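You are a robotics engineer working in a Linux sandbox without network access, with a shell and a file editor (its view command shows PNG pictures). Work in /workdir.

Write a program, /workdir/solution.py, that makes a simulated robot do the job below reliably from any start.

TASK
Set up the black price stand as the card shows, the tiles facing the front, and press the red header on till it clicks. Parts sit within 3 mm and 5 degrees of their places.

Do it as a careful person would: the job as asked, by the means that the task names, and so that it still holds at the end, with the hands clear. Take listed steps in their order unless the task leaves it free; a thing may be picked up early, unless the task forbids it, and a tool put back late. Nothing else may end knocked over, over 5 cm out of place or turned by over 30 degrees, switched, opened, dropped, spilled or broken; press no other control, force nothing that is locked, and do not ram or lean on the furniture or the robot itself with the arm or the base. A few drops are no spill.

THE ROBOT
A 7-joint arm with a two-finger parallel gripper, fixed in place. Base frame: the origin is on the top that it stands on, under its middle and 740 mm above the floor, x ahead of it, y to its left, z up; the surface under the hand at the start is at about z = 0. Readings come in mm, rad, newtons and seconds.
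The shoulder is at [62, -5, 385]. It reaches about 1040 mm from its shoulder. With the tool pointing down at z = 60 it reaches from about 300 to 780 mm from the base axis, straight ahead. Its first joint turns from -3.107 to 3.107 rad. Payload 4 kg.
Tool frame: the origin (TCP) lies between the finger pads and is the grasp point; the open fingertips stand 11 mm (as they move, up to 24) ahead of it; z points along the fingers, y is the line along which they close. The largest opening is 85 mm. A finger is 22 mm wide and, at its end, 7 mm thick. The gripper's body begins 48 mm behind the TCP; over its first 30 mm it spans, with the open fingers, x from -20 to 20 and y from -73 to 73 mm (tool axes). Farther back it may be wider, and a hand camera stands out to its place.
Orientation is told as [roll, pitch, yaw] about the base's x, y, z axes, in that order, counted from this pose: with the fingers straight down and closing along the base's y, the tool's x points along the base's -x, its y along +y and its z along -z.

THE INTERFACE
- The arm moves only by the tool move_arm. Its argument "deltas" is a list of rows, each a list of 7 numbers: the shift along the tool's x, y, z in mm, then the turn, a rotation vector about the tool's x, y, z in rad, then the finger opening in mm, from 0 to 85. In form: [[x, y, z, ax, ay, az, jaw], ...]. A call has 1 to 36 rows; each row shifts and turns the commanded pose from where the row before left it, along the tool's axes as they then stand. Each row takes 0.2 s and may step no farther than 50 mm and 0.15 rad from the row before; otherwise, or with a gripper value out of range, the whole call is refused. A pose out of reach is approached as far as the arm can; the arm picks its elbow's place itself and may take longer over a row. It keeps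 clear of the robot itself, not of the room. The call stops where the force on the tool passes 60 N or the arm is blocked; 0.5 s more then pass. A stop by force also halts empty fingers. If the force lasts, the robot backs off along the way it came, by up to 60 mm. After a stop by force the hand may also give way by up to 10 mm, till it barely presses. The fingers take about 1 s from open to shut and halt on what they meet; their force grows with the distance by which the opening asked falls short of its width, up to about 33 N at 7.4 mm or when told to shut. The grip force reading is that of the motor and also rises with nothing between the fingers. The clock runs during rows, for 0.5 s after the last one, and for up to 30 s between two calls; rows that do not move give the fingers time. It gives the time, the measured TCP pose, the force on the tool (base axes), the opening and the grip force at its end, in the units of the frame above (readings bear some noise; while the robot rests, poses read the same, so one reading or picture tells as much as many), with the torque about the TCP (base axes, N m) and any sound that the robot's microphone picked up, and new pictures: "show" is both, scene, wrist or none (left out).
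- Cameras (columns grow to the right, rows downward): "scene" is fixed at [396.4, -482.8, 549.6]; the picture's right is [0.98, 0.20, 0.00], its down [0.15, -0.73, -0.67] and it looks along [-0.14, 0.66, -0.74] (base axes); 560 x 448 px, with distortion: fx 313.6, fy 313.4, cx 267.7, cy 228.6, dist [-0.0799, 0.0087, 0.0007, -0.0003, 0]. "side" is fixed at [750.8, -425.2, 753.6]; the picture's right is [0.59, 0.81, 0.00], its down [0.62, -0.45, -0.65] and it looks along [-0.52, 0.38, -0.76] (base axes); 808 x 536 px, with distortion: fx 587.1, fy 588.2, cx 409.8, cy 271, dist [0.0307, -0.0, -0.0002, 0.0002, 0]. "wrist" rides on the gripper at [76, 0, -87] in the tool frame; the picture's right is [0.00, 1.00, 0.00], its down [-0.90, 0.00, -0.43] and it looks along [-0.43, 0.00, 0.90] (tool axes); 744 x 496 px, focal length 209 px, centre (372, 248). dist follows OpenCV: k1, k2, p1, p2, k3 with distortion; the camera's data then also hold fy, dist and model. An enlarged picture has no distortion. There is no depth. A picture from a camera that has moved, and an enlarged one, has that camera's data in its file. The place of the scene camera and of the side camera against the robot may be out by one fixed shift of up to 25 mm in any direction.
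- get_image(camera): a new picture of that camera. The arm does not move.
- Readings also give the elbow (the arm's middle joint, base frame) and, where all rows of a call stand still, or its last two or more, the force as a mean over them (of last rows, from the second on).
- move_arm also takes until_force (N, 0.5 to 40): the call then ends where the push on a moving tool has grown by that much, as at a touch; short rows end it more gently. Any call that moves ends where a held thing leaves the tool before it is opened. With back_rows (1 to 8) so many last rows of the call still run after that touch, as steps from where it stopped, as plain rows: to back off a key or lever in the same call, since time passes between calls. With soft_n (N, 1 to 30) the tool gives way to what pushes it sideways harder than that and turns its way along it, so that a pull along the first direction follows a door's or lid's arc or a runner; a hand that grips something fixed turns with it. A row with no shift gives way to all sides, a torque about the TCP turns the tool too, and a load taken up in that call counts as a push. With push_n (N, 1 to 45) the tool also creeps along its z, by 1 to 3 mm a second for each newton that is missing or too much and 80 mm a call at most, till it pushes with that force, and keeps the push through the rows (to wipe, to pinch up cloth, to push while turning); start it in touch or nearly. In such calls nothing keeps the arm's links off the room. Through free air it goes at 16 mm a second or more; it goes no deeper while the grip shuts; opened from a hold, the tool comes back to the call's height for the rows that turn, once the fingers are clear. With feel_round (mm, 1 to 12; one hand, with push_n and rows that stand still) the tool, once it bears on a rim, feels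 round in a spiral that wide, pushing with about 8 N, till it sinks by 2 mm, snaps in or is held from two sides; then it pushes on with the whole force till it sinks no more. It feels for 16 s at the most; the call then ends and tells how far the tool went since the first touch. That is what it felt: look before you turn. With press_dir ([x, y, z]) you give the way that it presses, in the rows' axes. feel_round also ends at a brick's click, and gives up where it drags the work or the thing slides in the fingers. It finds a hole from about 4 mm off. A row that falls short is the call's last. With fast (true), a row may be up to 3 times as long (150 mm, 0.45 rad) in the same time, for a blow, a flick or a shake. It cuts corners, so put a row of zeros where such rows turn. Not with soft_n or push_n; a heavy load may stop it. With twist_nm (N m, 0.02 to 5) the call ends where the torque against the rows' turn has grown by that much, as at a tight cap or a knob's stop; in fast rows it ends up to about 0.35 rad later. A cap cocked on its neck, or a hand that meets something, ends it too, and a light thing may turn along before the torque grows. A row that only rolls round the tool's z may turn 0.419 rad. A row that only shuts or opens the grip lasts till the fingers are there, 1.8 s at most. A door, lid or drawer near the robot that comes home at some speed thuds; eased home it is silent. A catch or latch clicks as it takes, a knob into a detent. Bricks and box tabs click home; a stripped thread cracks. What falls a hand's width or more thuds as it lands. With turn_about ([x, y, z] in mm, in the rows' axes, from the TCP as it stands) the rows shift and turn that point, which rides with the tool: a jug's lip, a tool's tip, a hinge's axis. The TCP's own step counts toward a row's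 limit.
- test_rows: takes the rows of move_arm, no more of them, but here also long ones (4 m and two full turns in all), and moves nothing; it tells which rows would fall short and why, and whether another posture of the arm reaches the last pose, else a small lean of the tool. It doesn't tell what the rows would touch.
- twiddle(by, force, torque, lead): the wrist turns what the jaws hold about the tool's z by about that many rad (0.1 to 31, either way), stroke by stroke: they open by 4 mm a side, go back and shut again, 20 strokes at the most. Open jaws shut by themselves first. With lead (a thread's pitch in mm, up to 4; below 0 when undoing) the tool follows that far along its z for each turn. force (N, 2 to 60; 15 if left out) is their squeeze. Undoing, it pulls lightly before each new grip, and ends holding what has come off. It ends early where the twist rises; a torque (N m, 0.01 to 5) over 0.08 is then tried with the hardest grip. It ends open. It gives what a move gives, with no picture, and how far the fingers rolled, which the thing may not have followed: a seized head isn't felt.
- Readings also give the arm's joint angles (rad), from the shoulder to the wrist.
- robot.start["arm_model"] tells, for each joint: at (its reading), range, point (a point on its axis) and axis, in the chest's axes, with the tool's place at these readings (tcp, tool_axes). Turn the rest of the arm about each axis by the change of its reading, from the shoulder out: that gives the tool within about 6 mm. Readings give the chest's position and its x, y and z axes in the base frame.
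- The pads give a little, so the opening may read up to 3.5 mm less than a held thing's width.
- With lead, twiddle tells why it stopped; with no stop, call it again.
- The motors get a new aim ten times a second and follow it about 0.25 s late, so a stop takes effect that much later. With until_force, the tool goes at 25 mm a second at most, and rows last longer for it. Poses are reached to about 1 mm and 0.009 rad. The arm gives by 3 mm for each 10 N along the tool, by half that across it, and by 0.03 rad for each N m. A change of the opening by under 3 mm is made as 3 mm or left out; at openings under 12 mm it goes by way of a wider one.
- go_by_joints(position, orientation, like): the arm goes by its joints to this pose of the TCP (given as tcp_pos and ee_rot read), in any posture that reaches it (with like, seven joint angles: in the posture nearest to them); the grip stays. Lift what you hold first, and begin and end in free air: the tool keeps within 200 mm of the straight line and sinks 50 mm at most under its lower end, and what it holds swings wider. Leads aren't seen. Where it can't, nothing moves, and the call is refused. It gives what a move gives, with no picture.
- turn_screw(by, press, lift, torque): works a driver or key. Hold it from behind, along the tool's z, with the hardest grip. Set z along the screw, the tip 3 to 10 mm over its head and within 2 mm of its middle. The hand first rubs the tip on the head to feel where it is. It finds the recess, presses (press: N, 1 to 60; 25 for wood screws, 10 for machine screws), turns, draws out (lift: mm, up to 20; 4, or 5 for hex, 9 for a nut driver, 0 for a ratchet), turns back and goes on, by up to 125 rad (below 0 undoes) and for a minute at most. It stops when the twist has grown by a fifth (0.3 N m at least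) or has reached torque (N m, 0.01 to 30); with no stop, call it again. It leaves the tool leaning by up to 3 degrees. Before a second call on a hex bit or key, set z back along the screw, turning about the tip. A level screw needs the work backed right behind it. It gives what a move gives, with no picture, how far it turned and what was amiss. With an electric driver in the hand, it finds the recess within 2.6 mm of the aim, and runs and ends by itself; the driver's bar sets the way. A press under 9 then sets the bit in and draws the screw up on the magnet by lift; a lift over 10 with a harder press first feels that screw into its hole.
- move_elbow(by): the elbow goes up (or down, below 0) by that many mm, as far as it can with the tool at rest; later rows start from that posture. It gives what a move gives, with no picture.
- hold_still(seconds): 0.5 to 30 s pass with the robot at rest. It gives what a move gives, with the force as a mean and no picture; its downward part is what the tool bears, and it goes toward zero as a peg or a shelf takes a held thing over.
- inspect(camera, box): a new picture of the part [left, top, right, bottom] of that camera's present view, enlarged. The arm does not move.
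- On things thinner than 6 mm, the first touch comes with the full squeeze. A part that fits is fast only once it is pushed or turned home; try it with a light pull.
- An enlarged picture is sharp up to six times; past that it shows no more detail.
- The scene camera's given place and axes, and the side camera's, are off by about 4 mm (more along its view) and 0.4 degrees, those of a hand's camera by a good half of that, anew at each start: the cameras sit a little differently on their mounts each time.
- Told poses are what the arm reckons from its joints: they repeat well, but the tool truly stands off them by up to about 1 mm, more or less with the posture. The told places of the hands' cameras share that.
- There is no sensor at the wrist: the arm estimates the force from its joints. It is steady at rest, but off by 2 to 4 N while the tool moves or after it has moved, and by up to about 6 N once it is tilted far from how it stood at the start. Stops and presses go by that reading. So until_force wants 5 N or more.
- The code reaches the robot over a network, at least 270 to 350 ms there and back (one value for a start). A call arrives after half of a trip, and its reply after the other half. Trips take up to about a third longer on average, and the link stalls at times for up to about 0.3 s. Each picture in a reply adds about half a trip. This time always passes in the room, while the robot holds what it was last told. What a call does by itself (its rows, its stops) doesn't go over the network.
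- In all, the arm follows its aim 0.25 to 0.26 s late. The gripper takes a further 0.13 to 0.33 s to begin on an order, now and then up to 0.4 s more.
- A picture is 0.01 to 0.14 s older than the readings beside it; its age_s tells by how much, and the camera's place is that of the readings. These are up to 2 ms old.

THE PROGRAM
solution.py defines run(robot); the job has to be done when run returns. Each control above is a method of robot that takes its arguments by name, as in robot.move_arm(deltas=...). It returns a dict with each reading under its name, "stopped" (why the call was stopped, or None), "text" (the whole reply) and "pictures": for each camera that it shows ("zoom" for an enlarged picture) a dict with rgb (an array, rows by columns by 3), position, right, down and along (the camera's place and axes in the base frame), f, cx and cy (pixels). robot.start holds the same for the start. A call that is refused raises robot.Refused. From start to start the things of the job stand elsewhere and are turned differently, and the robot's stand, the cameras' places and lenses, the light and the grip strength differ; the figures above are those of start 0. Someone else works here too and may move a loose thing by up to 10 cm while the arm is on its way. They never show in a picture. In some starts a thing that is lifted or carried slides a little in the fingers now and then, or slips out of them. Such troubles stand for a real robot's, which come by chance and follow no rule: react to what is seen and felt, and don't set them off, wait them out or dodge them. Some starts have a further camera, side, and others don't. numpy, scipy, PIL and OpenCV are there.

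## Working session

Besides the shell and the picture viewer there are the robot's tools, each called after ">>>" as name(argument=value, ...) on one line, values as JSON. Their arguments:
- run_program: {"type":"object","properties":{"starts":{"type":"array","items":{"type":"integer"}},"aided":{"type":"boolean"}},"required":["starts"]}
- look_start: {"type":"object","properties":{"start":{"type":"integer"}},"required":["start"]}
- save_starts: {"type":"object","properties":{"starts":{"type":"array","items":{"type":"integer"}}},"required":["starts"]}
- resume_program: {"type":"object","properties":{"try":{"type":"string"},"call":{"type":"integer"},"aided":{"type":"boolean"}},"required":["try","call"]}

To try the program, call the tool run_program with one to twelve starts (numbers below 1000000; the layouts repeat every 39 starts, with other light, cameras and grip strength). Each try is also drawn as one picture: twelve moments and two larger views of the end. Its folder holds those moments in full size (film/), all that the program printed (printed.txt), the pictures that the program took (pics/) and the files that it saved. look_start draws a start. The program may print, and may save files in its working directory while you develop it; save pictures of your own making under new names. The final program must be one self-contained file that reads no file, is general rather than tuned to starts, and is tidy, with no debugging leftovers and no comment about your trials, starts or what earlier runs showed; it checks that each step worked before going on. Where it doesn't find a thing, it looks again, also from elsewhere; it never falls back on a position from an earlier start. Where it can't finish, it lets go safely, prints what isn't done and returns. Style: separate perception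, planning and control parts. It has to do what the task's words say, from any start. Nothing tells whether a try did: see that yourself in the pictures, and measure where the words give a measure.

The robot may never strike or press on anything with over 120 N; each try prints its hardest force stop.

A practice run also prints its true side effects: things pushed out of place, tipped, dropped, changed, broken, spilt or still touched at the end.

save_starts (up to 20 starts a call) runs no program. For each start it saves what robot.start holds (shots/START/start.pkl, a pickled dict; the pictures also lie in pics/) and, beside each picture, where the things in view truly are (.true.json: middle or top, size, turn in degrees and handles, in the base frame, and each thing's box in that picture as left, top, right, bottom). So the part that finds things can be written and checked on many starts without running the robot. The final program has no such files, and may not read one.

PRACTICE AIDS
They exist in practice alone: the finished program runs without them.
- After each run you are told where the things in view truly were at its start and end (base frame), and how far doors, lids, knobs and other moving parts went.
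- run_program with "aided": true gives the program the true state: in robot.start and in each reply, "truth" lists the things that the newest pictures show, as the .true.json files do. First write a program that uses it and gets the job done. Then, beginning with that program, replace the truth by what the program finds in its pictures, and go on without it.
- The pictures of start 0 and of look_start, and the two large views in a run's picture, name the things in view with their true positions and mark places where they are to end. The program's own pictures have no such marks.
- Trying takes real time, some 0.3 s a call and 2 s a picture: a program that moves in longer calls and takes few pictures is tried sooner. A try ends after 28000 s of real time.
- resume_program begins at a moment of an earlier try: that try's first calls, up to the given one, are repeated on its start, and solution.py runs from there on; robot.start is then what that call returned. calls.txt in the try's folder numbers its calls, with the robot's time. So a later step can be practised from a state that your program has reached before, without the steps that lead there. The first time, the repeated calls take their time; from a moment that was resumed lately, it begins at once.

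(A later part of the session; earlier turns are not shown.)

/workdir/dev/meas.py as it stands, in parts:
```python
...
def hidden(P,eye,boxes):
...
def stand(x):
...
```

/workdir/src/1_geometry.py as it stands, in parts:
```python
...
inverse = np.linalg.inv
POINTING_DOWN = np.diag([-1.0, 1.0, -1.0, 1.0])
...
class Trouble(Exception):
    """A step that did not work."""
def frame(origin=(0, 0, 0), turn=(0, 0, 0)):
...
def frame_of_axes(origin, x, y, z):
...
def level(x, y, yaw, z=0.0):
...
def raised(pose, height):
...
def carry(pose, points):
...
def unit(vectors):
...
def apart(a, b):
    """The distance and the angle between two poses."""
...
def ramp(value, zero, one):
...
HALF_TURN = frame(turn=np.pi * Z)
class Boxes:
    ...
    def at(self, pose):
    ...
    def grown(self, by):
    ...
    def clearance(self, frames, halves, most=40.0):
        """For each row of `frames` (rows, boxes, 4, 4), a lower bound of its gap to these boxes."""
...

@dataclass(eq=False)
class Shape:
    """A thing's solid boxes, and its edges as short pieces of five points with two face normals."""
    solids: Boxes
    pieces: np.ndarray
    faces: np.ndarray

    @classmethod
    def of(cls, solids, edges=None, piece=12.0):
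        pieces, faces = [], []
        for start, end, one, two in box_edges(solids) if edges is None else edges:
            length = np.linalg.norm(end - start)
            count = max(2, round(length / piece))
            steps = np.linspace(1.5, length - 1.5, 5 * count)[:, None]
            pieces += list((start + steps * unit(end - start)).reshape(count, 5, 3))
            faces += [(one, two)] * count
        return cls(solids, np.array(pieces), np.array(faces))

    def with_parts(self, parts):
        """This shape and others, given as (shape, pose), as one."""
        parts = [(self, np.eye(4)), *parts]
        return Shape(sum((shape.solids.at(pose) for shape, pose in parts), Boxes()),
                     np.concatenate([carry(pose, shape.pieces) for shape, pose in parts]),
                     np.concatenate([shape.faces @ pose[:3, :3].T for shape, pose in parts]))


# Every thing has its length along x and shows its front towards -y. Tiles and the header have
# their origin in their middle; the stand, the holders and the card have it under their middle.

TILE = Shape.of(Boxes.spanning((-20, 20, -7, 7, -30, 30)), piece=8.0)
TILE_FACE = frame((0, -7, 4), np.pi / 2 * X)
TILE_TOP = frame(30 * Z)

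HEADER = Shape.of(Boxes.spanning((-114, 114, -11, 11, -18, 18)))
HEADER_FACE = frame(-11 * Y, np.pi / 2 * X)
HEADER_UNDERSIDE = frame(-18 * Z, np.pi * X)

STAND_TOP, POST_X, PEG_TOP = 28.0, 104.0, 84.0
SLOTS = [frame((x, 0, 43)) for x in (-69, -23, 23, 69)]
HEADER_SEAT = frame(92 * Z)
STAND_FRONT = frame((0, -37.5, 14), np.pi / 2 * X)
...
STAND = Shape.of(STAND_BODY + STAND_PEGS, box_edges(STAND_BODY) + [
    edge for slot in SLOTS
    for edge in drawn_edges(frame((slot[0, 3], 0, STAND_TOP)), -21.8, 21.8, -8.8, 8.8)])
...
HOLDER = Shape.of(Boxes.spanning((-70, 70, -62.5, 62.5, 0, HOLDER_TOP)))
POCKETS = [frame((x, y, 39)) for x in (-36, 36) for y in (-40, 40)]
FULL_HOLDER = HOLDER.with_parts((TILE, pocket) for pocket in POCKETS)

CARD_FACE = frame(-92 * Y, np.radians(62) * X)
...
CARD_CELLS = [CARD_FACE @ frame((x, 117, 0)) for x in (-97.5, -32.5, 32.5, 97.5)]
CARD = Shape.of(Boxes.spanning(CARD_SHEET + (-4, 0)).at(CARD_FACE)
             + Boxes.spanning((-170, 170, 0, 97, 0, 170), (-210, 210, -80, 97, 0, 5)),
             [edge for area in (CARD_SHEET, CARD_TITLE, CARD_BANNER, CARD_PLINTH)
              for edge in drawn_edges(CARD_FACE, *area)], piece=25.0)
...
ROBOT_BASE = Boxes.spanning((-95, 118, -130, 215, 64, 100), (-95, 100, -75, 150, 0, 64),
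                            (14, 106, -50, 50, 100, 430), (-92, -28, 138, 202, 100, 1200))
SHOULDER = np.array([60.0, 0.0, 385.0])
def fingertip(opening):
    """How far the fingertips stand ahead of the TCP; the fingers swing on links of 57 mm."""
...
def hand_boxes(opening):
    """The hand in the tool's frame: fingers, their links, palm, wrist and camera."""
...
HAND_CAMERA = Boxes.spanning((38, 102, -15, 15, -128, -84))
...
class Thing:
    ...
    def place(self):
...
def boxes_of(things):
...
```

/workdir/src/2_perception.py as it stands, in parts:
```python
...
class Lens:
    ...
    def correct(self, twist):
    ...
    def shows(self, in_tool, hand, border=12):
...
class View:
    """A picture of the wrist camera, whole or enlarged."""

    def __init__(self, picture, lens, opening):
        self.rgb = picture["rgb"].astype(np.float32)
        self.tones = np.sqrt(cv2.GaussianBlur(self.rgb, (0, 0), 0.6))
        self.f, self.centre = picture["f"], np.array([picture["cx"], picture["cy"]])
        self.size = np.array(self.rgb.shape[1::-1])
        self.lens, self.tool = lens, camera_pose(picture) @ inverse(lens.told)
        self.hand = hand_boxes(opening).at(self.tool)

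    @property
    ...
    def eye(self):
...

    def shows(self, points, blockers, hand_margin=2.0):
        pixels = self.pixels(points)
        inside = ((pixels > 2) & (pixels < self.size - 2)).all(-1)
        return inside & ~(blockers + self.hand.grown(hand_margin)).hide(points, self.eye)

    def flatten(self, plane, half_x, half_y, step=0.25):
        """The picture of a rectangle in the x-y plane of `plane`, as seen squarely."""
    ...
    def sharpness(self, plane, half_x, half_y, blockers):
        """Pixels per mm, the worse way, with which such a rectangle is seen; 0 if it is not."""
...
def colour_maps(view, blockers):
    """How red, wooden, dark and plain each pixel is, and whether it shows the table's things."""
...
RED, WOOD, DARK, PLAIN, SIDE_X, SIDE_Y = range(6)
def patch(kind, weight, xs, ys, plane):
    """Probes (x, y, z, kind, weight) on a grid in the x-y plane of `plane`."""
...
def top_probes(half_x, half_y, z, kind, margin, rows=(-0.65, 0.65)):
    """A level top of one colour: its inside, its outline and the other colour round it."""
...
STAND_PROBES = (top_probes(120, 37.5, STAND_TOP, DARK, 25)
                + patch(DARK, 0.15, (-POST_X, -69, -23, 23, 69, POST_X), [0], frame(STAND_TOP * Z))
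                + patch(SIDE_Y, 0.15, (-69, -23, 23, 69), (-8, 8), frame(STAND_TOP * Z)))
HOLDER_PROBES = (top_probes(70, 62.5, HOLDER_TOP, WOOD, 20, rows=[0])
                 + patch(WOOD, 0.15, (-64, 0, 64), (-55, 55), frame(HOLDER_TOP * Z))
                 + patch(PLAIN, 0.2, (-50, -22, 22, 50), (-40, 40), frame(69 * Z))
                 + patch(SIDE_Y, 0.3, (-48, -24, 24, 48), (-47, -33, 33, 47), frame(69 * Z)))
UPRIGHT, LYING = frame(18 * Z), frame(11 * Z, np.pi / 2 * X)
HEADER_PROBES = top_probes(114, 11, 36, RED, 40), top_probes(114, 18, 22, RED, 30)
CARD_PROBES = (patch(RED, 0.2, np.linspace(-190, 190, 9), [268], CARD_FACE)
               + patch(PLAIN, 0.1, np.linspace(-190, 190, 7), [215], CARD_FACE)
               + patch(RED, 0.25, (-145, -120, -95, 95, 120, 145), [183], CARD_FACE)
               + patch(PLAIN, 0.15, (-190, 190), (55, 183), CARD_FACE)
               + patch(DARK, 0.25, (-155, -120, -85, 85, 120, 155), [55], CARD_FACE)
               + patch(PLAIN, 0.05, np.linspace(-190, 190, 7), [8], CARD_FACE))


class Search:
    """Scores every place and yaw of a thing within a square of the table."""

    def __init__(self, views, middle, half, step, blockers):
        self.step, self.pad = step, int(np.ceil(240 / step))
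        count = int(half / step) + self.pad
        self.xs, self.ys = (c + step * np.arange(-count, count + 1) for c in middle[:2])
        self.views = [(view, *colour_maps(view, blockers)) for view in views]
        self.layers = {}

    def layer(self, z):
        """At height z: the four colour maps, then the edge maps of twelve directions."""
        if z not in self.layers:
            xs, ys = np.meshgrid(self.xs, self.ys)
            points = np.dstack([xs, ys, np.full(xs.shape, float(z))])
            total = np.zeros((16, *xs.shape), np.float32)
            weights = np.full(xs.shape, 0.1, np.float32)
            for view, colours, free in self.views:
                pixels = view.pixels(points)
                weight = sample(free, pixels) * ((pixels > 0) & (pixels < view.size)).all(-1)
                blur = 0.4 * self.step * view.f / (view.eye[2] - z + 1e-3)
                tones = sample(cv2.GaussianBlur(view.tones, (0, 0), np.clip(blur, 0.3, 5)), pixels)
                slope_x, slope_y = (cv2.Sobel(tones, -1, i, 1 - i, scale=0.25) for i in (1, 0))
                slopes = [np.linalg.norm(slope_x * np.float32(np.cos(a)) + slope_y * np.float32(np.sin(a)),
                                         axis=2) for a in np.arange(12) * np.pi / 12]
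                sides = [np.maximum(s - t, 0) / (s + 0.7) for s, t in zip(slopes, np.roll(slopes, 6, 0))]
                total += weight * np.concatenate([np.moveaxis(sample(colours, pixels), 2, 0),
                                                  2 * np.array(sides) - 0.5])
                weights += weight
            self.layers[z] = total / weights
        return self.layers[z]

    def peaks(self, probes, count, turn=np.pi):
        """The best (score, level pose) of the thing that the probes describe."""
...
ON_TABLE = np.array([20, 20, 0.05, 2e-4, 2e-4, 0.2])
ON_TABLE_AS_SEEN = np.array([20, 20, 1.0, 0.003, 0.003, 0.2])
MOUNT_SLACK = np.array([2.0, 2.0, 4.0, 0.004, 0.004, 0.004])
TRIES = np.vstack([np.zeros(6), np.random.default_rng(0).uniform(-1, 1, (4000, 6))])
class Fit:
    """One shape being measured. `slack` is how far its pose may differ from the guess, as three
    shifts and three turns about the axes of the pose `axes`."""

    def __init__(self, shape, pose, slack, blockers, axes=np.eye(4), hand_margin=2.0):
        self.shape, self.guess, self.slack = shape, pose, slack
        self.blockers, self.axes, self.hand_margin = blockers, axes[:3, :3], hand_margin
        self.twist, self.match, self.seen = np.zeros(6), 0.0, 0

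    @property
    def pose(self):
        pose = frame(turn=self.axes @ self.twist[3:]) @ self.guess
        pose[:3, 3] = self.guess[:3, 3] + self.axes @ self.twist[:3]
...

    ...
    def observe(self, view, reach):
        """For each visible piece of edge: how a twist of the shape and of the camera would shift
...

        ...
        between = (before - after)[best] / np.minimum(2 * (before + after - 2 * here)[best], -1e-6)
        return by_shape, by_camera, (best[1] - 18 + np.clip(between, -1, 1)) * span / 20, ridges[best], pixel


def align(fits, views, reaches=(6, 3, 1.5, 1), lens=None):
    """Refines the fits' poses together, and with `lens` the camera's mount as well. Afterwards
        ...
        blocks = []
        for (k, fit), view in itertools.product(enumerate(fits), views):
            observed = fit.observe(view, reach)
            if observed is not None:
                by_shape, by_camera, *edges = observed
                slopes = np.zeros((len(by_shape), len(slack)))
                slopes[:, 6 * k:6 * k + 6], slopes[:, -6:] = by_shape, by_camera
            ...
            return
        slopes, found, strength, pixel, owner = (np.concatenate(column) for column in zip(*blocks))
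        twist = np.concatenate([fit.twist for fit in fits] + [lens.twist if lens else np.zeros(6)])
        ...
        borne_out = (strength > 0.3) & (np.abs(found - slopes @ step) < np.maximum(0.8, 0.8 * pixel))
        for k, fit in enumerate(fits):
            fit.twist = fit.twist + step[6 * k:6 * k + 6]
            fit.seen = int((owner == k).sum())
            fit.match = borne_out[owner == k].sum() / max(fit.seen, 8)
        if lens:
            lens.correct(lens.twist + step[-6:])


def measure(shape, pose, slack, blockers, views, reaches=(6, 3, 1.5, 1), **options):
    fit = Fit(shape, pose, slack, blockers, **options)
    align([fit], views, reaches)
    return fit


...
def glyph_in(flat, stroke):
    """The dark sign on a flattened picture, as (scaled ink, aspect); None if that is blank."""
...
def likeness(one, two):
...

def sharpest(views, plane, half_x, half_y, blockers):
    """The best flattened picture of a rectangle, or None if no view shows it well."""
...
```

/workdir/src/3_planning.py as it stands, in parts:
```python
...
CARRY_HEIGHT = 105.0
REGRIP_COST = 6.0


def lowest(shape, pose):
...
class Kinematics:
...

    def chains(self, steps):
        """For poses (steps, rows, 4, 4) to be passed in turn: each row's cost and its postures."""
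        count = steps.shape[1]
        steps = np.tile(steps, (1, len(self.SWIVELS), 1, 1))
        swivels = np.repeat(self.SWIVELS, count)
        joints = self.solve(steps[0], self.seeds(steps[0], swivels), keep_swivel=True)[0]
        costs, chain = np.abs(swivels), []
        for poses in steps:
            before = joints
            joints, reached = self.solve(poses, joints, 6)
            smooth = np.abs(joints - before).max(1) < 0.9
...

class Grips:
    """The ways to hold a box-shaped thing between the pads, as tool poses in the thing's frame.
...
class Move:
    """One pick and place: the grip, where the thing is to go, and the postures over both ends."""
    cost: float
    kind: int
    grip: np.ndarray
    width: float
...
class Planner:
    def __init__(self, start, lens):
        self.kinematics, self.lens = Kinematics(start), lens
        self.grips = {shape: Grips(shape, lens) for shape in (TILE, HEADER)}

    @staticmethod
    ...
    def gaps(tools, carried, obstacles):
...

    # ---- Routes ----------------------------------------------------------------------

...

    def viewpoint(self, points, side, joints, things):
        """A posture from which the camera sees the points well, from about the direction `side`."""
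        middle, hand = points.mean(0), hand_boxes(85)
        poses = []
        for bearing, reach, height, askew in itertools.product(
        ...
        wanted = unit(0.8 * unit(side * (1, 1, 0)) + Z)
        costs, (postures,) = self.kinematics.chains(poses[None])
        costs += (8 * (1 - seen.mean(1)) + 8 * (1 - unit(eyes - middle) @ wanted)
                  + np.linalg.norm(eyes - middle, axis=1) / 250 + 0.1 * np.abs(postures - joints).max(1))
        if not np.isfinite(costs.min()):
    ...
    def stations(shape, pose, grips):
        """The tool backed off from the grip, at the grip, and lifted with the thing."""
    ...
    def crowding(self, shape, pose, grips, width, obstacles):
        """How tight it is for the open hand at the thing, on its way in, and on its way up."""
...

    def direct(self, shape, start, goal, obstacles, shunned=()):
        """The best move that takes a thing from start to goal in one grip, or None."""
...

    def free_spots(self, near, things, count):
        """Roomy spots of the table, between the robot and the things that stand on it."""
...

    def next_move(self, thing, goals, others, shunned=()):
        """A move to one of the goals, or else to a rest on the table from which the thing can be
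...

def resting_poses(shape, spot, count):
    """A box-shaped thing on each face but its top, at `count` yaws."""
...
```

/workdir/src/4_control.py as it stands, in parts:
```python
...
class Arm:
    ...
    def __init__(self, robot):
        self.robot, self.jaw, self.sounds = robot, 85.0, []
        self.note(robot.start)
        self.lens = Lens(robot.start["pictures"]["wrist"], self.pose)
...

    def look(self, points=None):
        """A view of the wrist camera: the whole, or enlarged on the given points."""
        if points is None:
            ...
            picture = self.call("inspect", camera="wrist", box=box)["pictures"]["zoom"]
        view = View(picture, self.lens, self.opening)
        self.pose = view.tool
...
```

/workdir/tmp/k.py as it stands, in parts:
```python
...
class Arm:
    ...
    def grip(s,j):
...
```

View /workdir/start0/pics/000_scene.png

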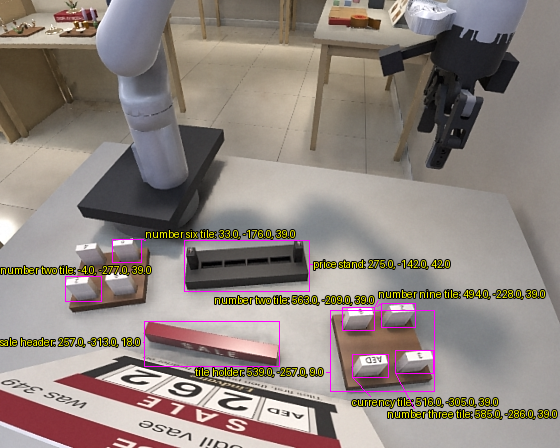

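View /workdir/start0/pics/000_side.png

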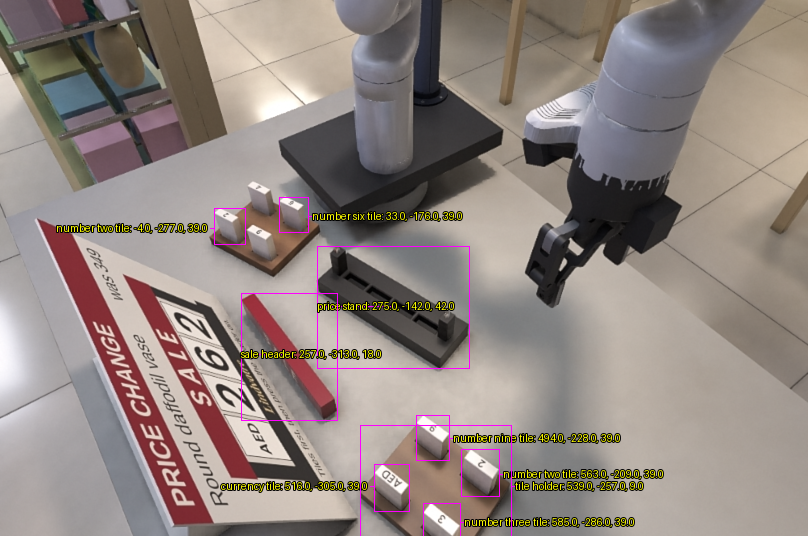

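```bash
cd /workdir && mkdir -p old && cp -r src old/src_v1 && python3 - <<'EOF'
import re
p='src/2_perception.py'; s=open(p).read()

s=s.replace('''    """A picture of the wrist camera, whole or enlarged."""

    def __init__(self, picture, lens, opening):''','''    """A picture of the wrist camera, whole or enlarged. `hand` is what rides with the tool."""

    def __init__(self, picture, lens, hand):''')
s=s.replace("self.hand = hand_boxes(opening).at(self.tool)","self.hand = hand.at(self.tool)")
s=s.replace('''    def shows(self, points, blockers, hand_margin=2.0):''','''    def shows(self, points, blockers, hand_margin=2.0):''')

s=s.replace('''UPRIGHT, LYING = frame(18 * Z), frame(11 * Z, np.pi / 2 * X)
HEADER_PROBES = top_probes(114, 11, 36, RED, 40), top_probes(114, 18, 22, RED, 30)
''','')
s=s.replace('''               + patch(PLAIN, 0.05, np.linspace(-190, 190, 7), [8], CARD_FACE))
''','''               + patch(PLAIN, 0.05, np.linspace(-190, 190, 7), [8], CARD_FACE))

# The ways in which each shape can rest on the table, and how it then looks from above.
RESTS = {
    CARD: [(np.eye(4), CARD_PROBES)],
    STAND: [(np.eye(4), STAND_PROBES)],
    HOLDER: [(np.eye(4), HOLDER_PROBES)],
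    HEADER: [(frame(18 * Z), top_probes(114, 11, 36, RED, 40)),
             (frame(11 * Z, np.pi / 2 * X), top_probes(114, 18, 22, RED, 30))],
    TILE: [(frame(7 * Z, np.pi / 2 * X), top_probes(20, 30, 14, PLAIN, 8)),
           (frame(20 * Z, np.pi / 2 * Y), top_probes(30, 7, 40, PLAIN, 8)),
           (frame(30 * Z), top_probes(20, 7, 60, PLAIN, 8))],
}
''')

s=s.replace('''MOUNT_SLACK =''','''IN_HAND = np.array([4, 0.3, 4, 0.004, 0.1, 0.004])
MOUNT_SLACK =''')
s=s.replace('''    """One shape being measured. `slack` is how far its pose may differ from the guess, as three
    shifts and three turns about the axes of the pose `axes`."""

    def __init__(self, shape, pose, slack, blockers, axes=np.eye(4), hand_margin=2.0):
        self.shape, self.guess, self.slack = shape, pose, slack
''','''    """One shape being measured in some views. `slack` is how far its pose may differ from the
    guess, as three shifts and three turns about the axes of the pose `axes`."""

    def __init__(self, shape, pose, slack, blockers, views, axes=np.eye(4), hand_margin=2.0):
        self.shape, self.guess, self.slack, self.views = shape, pose, slack, list(views)
''')
s=s.replace('''        self.twist, self.match, self.seen = np.zeros(6), 0.0, 0
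''','''        self.twist, self.match, self.seen = np.zeros(6), 0.0, 0
        self.shares = (0, 0)
''')
s=s.replace('''        return by_shape, by_camera, (best[1] - 18 + np.clip(between, -1, 1)) * span / 20, ridges[best], pixel
''','''        found = (best[1] - 18 + np.clip(between, -1, 1)) * span / 20
        lengthwise = np.abs(unit(pieces[:, 4] - pieces[:, 0]) @ self.pose[:3, 0]) > 0.9
        return by_shape, by_camera, found, ridges[best], pixel, lengthwise
''')
s=s.replace("def align(fits, views, reaches=(6, 3, 1.5, 1), lens=None):","def align(fits, reaches, lens=None):")
s=s.replace('''        for (k, fit), view in itertools.product(enumerate(fits), views):
            observed = fit.observe(view, reach)
            if observed is not None:
                by_shape, by_camera, *edges = observed
''','''        for k, fit in enumerate(fits):
            for by_shape, by_camera, *edges in filter(None, (fit.observe(view, reach) for view in fit.views)):
''')
s=s.replace("slopes, found, strength, pixel, owner =","slopes, found, strength, pixel, lengthwise, owner =")
s=s.replace('''            fit.match = borne_out[owner == k].sum() / max(fit.seen, 8)
''','''            fit.match = borne_out[owner == k].sum() / max(fit.seen, 8)
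            fit.shares = [(int(borne_out[(owner == k) & m].sum()), int(((owner == k) & m).sum())) for m in (lengthwise, ~lengthwise)]
''')
s=s.replace('''    fit = Fit(shape, pose, slack, blockers, **options)
    align([fit], views, reaches)
''','''    fit = Fit(shape, pose, slack, blockers, views, **options)
    align([fit], reaches)
''')

i=s.index('def sharpest(')
s=s[:i]+'''class Reader:
    """Reads signs and marks in whichever of the views shows them best. A mark is told as True,
    False, or None where no view shows its place."""

    def __init__(self, views, blockers):
        self.views, self.blockers = views, blockers

    def flat(self, plane, half_x, half_y):
        grades = [view.sharpness(plane, half_x, half_y, self.blockers) for view in self.views]
        return self.views[np.argmax(grades)].flatten(plane, half_x, half_y) if max(grades) > 0.55 else None

    def sign(self, plane, half_x, half_y, stroke):
        """A glyph; False where that place is blank, None where it isn't seen."""
        flat = self.flat(plane, half_x, half_y)
        return None if flat is None else glyph_in(flat, stroke) or False

    def card_signs(self, pose):
        return [self.sign(pose @ cell, 28, 38, 61) for cell in CARD_CELLS]

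    def face_sign(self, pose):
        return self.sign(pose @ TILE_FACE, 18.5, 23, 41)

    def top_sign(self, pose):
        return self.sign(pose @ TILE_TOP, 19, 6.5, 17)

    def lettering(self, pose):
        """Whether the stand's front has bright print in its middle, against its blank ends."""
        flat = self.flat(pose @ STAND_FRONT, 80, 8)
        if flat is None:
            return None
        grey = cv2.GaussianBlur(flat[..., :2].mean(2), (0, 0), 1.5)
        ground = cv2.morphologyEx(grey, cv2.MORPH_OPEN, np.ones((1, 61), np.uint8))
        left, one, two, right = np.array_split((grey - ground) / (ground + 20), 4, axis=1)
        return np.percentile([one, two], 92) - np.percentile([left, right], 92) > 0.2

    def holes(self, pose):
        """Whether the header's underside shows the holes for the pegs."""
        flats = [self.flat(pose @ HEADER_UNDERSIDE @ frame(x * X), 9, 9) for x in (-POST_X, POST_X)]
        reds = [cv2.GaussianBlur(flat[..., 0], (0, 0), 3) for flat in flats if flat is not None]
        return np.mean([red[24:48, 24:48].min() / np.median(red) for red in reds]) < 0.75 if reds else None


def marked_side(pose, axis, mark):
    """Of a pose and its half turn about the axis, the one at which `mark` finds its mark, or else
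    the one at which it may be hidden. None if that does not tell them apart."""
    sides = pose, pose @ frame(turn=np.pi * axis)
    one, two = (0.5 if found is None else float(bool(found)) for found in map(mark, sides))
    return None if one == two else sides[two > one]


# ---- The scene -----------------------------------------------------------------------

class Scene:
    """The things found so far, each measured and read in the light of the others."""

    GOOD_MATCH = 0.7

    def __init__(self, lens):
        self.lens, self.things, self.calibration = lens, [], []

    def family(self, thing):
        """A thing and what it carries."""
        return [thing] + [other for other in self.things if other.carrier is thing]

    def others(self, thing):
        return [other for other in self.things if other is not thing and other.carrier is not thing]

    def blockers(self, thing):
        return ROBOT_BASE + boxes_of(self.others(thing))

    def outline(self, thing):
        """The corners of what there is to see of a thing."""
        if thing.shape is CARD:
            return carry(thing.pose @ CARD_FACE, np.array([(x, y, 1) for x in (-170, 170) for y in (35, 205)]))
        return boxes_of(self.family(thing)).corners()

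    def put(self, thing, pose):
        shift = pose @ inverse(thing.pose)
        for member in self.family(thing):
            member.pose = shift @ member.pose

    def fit(self, thing, pose, views, slack, reaches):
        back = inverse(thing.pose)
        shape = thing.shape.with_parts((part.shape, back @ part.pose) for part in self.family(thing)[1:])
        return measure(shape, pose, slack, self.blockers(thing), views, reaches)

    def candidates(self, thing, search):
        """The poses at which the search's views show such a thing, the likeliest first."""
        known, found = self.blockers(thing), []
        for rest, probes in RESTS[thing.shape]:
            for score, spot in search.peaks(probes, 6, np.pi * (1 + (thing.shape is CARD))):
                if thing.shape is not CARD and spot[:3, 0] @ thing.pose[:3, 0] < 0:
                    spot = spot @ HALF_TURN
                boxes = thing.shape.solids.at(spot @ rest)
                if known.clearance(boxes.frames[None], boxes.halves)[0] > -15 and np.linalg.norm(spot[:2, 3]) < 1000:
                    fit = self.fit(thing, spot @ rest, search.views, ON_TABLE, (14, 9, 5, 3))
                    found.append((2 * score + fit.match, fit.pose))
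        return sorted(found, key=lambda entry: -entry[0])

    def settle(self, thing, views):
        """Measures a thing in close views, and the camera's mount with it. False if it isn't there."""
        poses = [thing.pose]
        if thing.shape is HEADER:
            poses = [level(*thing.place[:2], np.arctan2(*thing.pose[1::-1, 0])) @ rest for rest, _ in RESTS[HEADER]]
        fit = max((self.fit(thing, pose, views, ON_TABLE, (14, 6, 3, 1.5)) for pose in poses), key=lambda fit: fit.match)
        mount = self.lens.twist
        align(self.calibration + [fit], (8, 5, 3, 1.5, 1), self.lens)
        log("settle", thing.name, fit)
        if fit.match < self.GOOD_MATCH:
            self.lens.correct(mount)
            return False
        self.calibration.append(fit)
        self.put(thing, fit.pose)
        return True

    def confirm(self, thing, view):
        """Measures a thing once more where it is taken to be. False if it isn't there."""
        fit = self.fit(thing, thing.pose, [view], ON_TABLE_AS_SEEN, (6, 3, 1.5, 1))
        log("confirm", thing.name, fit)
        if fit.match >= self.GOOD_MATCH:
            self.put(thing, fit.pose)
        return fit.match >= self.GOOD_MATCH

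    def read(self, thing, views):
        """Reads what a thing shows and turns its pose the right way round. False if that isn't seen."""
        reader, pose = Reader(views, self.blockers(thing)), thing.pose
        if thing.shape is HOLDER:
            return all([bool(tile.glyphs) or self.read(tile, views) for tile in self.family(thing)[1:]])
        if thing.shape is CARD:
            thing.glyphs = reader.card_signs(pose)
            return all(thing.glyphs)
        if thing.shape is TILE:
            pose = pose if thing.carrier else marked_side(pose, Y, reader.top_sign)
            pose = None if pose is None else marked_side(pose, Z, reader.face_sign)
        else:
            pose = marked_side(pose, *((Z, reader.lettering) if thing.shape is STAND else (X, reader.holes)))
        if pose is None:
            return False
        thing.pose = pose
        if thing.shape is TILE:
            thing.glyphs += filter(None, (reader.face_sign(pose), reader.top_sign(pose)))
        return thing.shape is not TILE or bool(thing.glyphs)
'''
s=s.replace('''        self.views = [(view, *colour_maps(view, blockers)) for view in views]
        self.layers = {}''','''        self.views, self.maps = views, [colour_maps(view, blockers) for view in views]
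        self.layers = {}''')
s=s.replace("for view, colours, free in self.views:","for view, (colours, free) in zip(self.views, self.maps):")
open(p,'w').write(s)

p='src/1_geometry.py'; s=open(p).read()
s=s.replace("FULL_HOLDER = HOLDER.with_parts((TILE, pocket) for pocket in POCKETS)\n","")
s=s.replace("HEADER_FACE = frame(-11 * Y, np.pi / 2 * X)\n","")
open(p,'w').write(s)

p='src/3_planning.py'; s=open(p).read()
i=s.index('class Grips:'); j=s.index('@dataclass\nclass Move')
s=s[:i]+'''@dataclass
class Grips:
    """Ways to hold a box-shaped thing between the pads, as tool poses in the thing's frame.
    Grips of one kind differ only in where the pads lie on it."""
    poses: np.ndarray
    widths: np.ndarray
    kinds: np.ndarray
    costs: np.ndarray

    @classmethod
    def only(cls, pose, width):
        return cls(pose[None], np.array([width]), np.zeros(1, int), np.zeros(1))

    @classmethod
    def of(cls, shape, lens):
        half, corners = shape.solids.halves[0], shape.solids.corners()
        pad = np.array(list(itertools.product(np.arange(-10, 11, 4), [0], np.arange(-37, 0, 3))))
        found = []
        kinds = itertools.product(np.flatnonzero(half < 25), np.radians(np.arange(0, 360, 15)), (1, -1))
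        for kind, (axis, angle, side) in enumerate(kinds):
            width, y = 2 * half[axis], side * np.eye(3)[axis]
            z = np.roll([0, np.cos(angle), np.sin(angle)], axis)
            tip = fingertip(width)
            spots = [{0.0, *np.clip([room, -room], -30, 30), *np.clip([room, -room], -85, 85)}
                     for room in np.maximum(half - 15, 0) * (1 - np.abs(y))]
            for anchor, depth in itertools.product(itertools.product(*spots), (13, 8, 3, -2)):
                pose = frame_of_axes(anchor + (depth - tip) * z, np.cross(y, z), y, z)
                area = 12 * (np.abs(carry(pose, pad + tip * Z)) < half).all(1).sum()
                lever = np.linalg.norm(anchor)
                if area >= 120:
                    cost = 3 * ramp(area, 560, 120) + lever / 100 + 4 * ramp(lever, 35, 85) + width / 30
                    found.append((pose, width, kind, cost))
        grips = cls(*map(np.array, zip(*found)))
        for width in set(grips.widths):
            rows = grips.widths == width
            back = inverse(grips.poses[rows])
            in_tool = corners @ back[:, :3, :3].swapaxes(1, 2) + back[:, None, :3, 3]
            grips.costs[rows] += 2 * (lens.shows(in_tool, hand_boxes(width)).sum(1) < 2)
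        return grips


'''+s[j:]
s=s.replace('''    cost: float
    kind: int
''','''    cost: float
''')
s=s.replace('''        self.grips = {shape: Grips(shape, lens) for shape in (TILE, HEADER)}
''','''        self.grips = {shape: Grips.of(shape, lens) for shape in (TILE, HEADER)}
        self.failed_poses = []
''')
s=s.replace('''    # ---- Routes ----''','''    def chains(self, steps):
        """As the kinematics' chains, with a cost for poses like those at which the arm has failed."""
        costs, postures = self.kinematics.chains(steps)
        for pose in self.failed_poses:
            near = np.linalg.norm(steps[..., :3, 3] - pose[:3, 3], axis=-1) < 60
            alike = np.linalg.norm(steps[..., :3, :3] - pose[:3, :3], axis=(-1, -2)) < 0.45
            costs = costs + 4 * (near & alike).any(0)
        return costs, postures

    # ---- Routes ----''')
s=s.replace('''    def viewpoint(self, points, side, joints, things):
        """A posture from which the camera sees the points well, from about the direction `side`."""
        middle, hand = points.mean(0), hand_boxes(85)
''','''    def viewpoint(self, points, side, joints, hand, things):
        """A posture from which the camera sees the points well, from about the direction `side`."""
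        middle = points.mean(0)
''')
s=s.replace('''        costs, (postures,) = self.kinematics.chains(poses[None])
        costs += (8 * (1 - seen.mean(1)) + 8 * (1 - unit(eyes - middle) @ wanted)
''','''        costs, (postures,) = self.chains(poses[None])
        costs += 3 * ramp(self.gaps(poses, hand + HAND_CAMERA, ROBOT_BASE.grown(60)), 30, 0)
        costs += (8 * (1 - seen.mean(1)) + 8 * (1 - unit(eyes - middle) @ wanted)
''')
i=s.index('    def direct('); j=s.index('    def free_spots(')
s=s[:i]+'''    def direct(self, shape, ends, obstacles, grips=None):
        """The best move in one grip that suits the thing at each of the poses `ends`, or None."""
        grips = grips or self.grips[shape]
        costs = grips.costs
        for pose in ends:
            tools = pose @ grips.poses
            lean = np.arccos(np.clip(-tools[:, 2, 2], -1, 1))
            low_camera = ramp(tools[:, 2, :3] @ self.lens.mount[:3, 3], 75, 25)
            costs = costs + np.where(lean < 1.1, lean + 3 * lean ** 3 + low_camera, np.inf)
        for pose, width in itertools.product(ends, set(grips.widths)):
            rows = np.flatnonzero(np.isfinite(costs) & (grips.widths == width))
            if len(rows):
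                costs[rows] += self.crowding(shape, pose, grips.poses[rows], width, obstacles)
        rows = np.argsort(costs)[:np.isfinite(costs).sum()]
        rows = rows[np.unique(grips.kinds[rows], return_index=True)[1]]
        if len(rows) == 0:
            return None
        steps = np.concatenate([self.stations(shape, pose, grips.poses[rows]) for pose in ends], axis=1)
        strains, postures = self.chains(steps)
        totals = costs[rows] + strains.reshape(len(ends), -1).sum(0)
        best = totals.argmin()
        if not np.isfinite(totals[best]):
            return None
        row = rows[best]
        return Move(totals[best], grips.poses[row], grips.widths[row], ends[-1],
                    postures[0, best], postures[2, best - len(rows)])

'''+s[j:]
i=s.index('    def next_move('); j=s.index('def resting_poses(')
s=s[:i]+'''    def next_move(self, thing, goals, others):
        """A move to one of the goals, or else to a rest on the table from which the thing can be
        taken in a better grip."""
        shape, obstacles = thing.shape, self.obstacles(others)

        def onward(start):
            return cheapest(self.direct(shape, (start, goal), obstacles) for goal in goals)

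        best = onward(thing.pose)
        least = best.cost if best else np.inf
        for tried, spot in enumerate(self.free_spots(thing.place, others, 3)):
            if least < REGRIP_COST + (14 if tried else 3):
                break
            for rest in resting_poses(shape, spot):
                first = self.direct(shape, (thing.pose, rest), obstacles)
                if first and first.cost + REGRIP_COST < least:
                    second = onward(rest)
                    total = REGRIP_COST + first.cost + (second.cost if second else 60 - 20 * rest[2, 2])
                    if total < least:
                        best, least = first, total
        if best is None:
            raise Trouble(f"no way to take hold of the {thing.name}")
        return best

    def setting_down(self, thing, grip, width, goals, others):
        """For a thing that is held: a move to one of the goals, or else to a rest on the table."""
        obstacles, grips = self.obstacles(others), Grips.only(grip, width)
        move = cheapest(self.direct(thing.shape, (goal,), obstacles, grips) for goal in goals)
        move = move or cheapest(self.direct(thing.shape, (rest,), obstacles, grips)
                                for spot in self.free_spots(thing.place, others, 2)
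                                for rest in resting_poses(thing.shape, spot))
        if move is None:
            raise Trouble(f"no place to set the {thing.name} down")
        return move

    def assignment(self, tiles, signs, stand, things):
        """For each sign a tile that shows it, as (tile, slot), the hardest to handle first."""
        costs = np.full((len(signs), len(tiles)), np.inf)
        for (i, sign), (j, tile) in itertools.product(enumerate(signs), enumerate(tiles)):
            alike = max((likeness(sign, glyph) for glyph in tile.glyphs), default=0)
            if alike > SAME_SIGN:
                obstacles = self.obstacles(thing for thing in things if thing is not tile)
                move = self.direct(TILE, (tile.pose, stand.pose @ SLOTS[i]), obstacles)
                costs[i, j] = (min(move.cost, 20) if move else 20) + 200 * (1 - alike)
        choices = min(itertools.permutations(range(len(tiles)), len(signs)),
                      key=lambda choice: costs[range(len(signs)), choice].sum())
        if not np.isfinite(costs[range(len(signs)), choices].sum()):
            raise Trouble("not every sign of the card is on a tile")
        return [(tiles[choices[i]], SLOTS[i]) for i in sorted(
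            range(len(signs)), key=lambda i: np.linalg.norm((tiles[choices[i]].place - SHOULDER)[:2]))]

    def pressing(self, header, things):
        """A posture with the shut fingertips a little above the middle of the header."""
        leans = [0 * X] + [angle * axis for angle in (0.25, -0.25, 0.5, -0.5) for axis in (X, Y)]
        choices = list(itertools.product(leans, np.arange(4) * np.pi / 2))
        poses = np.array([header.pose @ frame(55 * Z, lean) @ frame(turn=yaw * Z) @ POINTING_DOWN
                          @ frame(-fingertip(0) * Z) for lean, yaw in choices])
        costs, (postures, _) = self.chains(np.array([poses, raised(poses, -45)]))
        costs += [6 * np.linalg.norm(lean) + abs(np.sin(yaw)) for lean, yaw in choices]
        obstacles = self.obstacles(thing for thing in things if thing is not header)
        costs[self.gaps(raised(poses, -40), hand_boxes(0) + HAND_CAMERA, obstacles) < 10] = np.inf
        if not np.isfinite(costs.min()):
            raise Trouble("no way to press on the header")
        return postures[costs.argmin()]


def cheapest(moves):
    return min(filter(None, moves), key=lambda move: move.cost, default=None)


def resting_poses(shape, spot):
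    """A box-shaped thing on each face but its top, at eight yaws."""
    tips = [np.eye(4)] + [frame(turn=np.pi / 2 * axis) for axis in (Y, -Y, X, -X)]
    return [level(*spot[:2], yaw, -lowest(shape, tip)) @ tip for tip in tips for yaw in np.arange(8) * np.pi / 4]
'''
s=s.replace("REGRIP_COST = 6.0\n","REGRIP_COST = 6.0\nSAME_SIGN = 0.76\n")
open(p,'w').write(s)

p='src/4_control.py'; s=open(p).read()
s=s.replace('''        self.robot, self.jaw, self.sounds = robot, 85.0, []
''','''        self.robot, self.jaw, self.sounds = robot, 85.0, []
''')
s=s.replace('''    def look(self, points=None):
        """A view of the wrist camera: the whole, or enlarged on the given points."""''','''    def look(self, hand, points=None):
        """A view of the wrist camera: the whole, or enlarged on the given points."""''')
s=s.replace("View(picture, self.lens, self.opening)","View(picture, self.lens, hand)")
open(p,'w').write(s)
EOF
ls runs; cat runs/009*/printed.txt 2>/dev/null | head -40; cat runs/008*/calls.txt | head -40
```

```text
002_start1
004_start13
005_start13
006_start1
007_start1
008_start1
009_start0
009_start19
010_start0
010_start1
010_start10
010_start11
010_start2
010_start3
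010_start4
010_start5
010_start6
010_start7
010_start8
010_start9
011_start12
011_start13
011_start14
011_start15
011_start16
011_start17
011_start18
011_start19
011_start20
011_start21
011_start22
011_start23
012_start24
012_start25
012_start26
012_start27
012_start28
012_start30
012_start31
012_start32
012_start33
012_start34
012_start35
012_start37
['currency tile', 'number nine tile', 'number six tile', 'number three tile', 'number two tile', 'price stand', 'sale header', 'tile holder']
Traceback (most recent call last):
  File "solution.py", line 1061, in run
    card=Thing("card", CARD, tpose([d[k] for k in d if "card" in k][0], 0)),
                                   ~~~~~~~~~~~~~~~~~~~~~~~~~~~~~~~~^^^
IndexError: list index out of range
['currency tile', 'number nine tile', 'number six tile', 'number two tile', 'price change card', 'price stand', 'sale header']
1 0.3 s get_image
2 0.9 s inspect
3 4.0 s go_by_joints
4 5.1 s move_arm
5 5.5 s get_image
6 6.0 s inspect
7 6.5 s get_image
8 7.1 s inspect
9 12.9 s go_by_joints
10 13.9 s move_arm
11 14.2 s get_image
12 14.8 s inspect
13 15.3 s get_image
14 15.8 s inspect
15 18.0 s move_arm
16 18.4 s get_image
17 18.9 s inspect
18 19.5 s get_image
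19 20.0 s inspect
20 22.5 s move_arm
21 25.7 s go_by_joints
22 26.1 s get_image
23 26.6 s inspect
24 28.6 s move_arm
25 30.1 s move_arm
26 30.4 s get_image
27 32.3 s move_arm
28 33.7 s move_arm
29 34.1 s get_image
30 34.7 s inspect
31 37.7 s go_by_joints
32 38.8 s move_arm
33 39.1 s get_image
34 39.7 s inspect
35 40.2 s inspect
36 41.5 s move_arm
37 45.7 s move_arm
38 47.3 s move_arm
39 48.8 s move_arm
40 50.6 s move_arm
```

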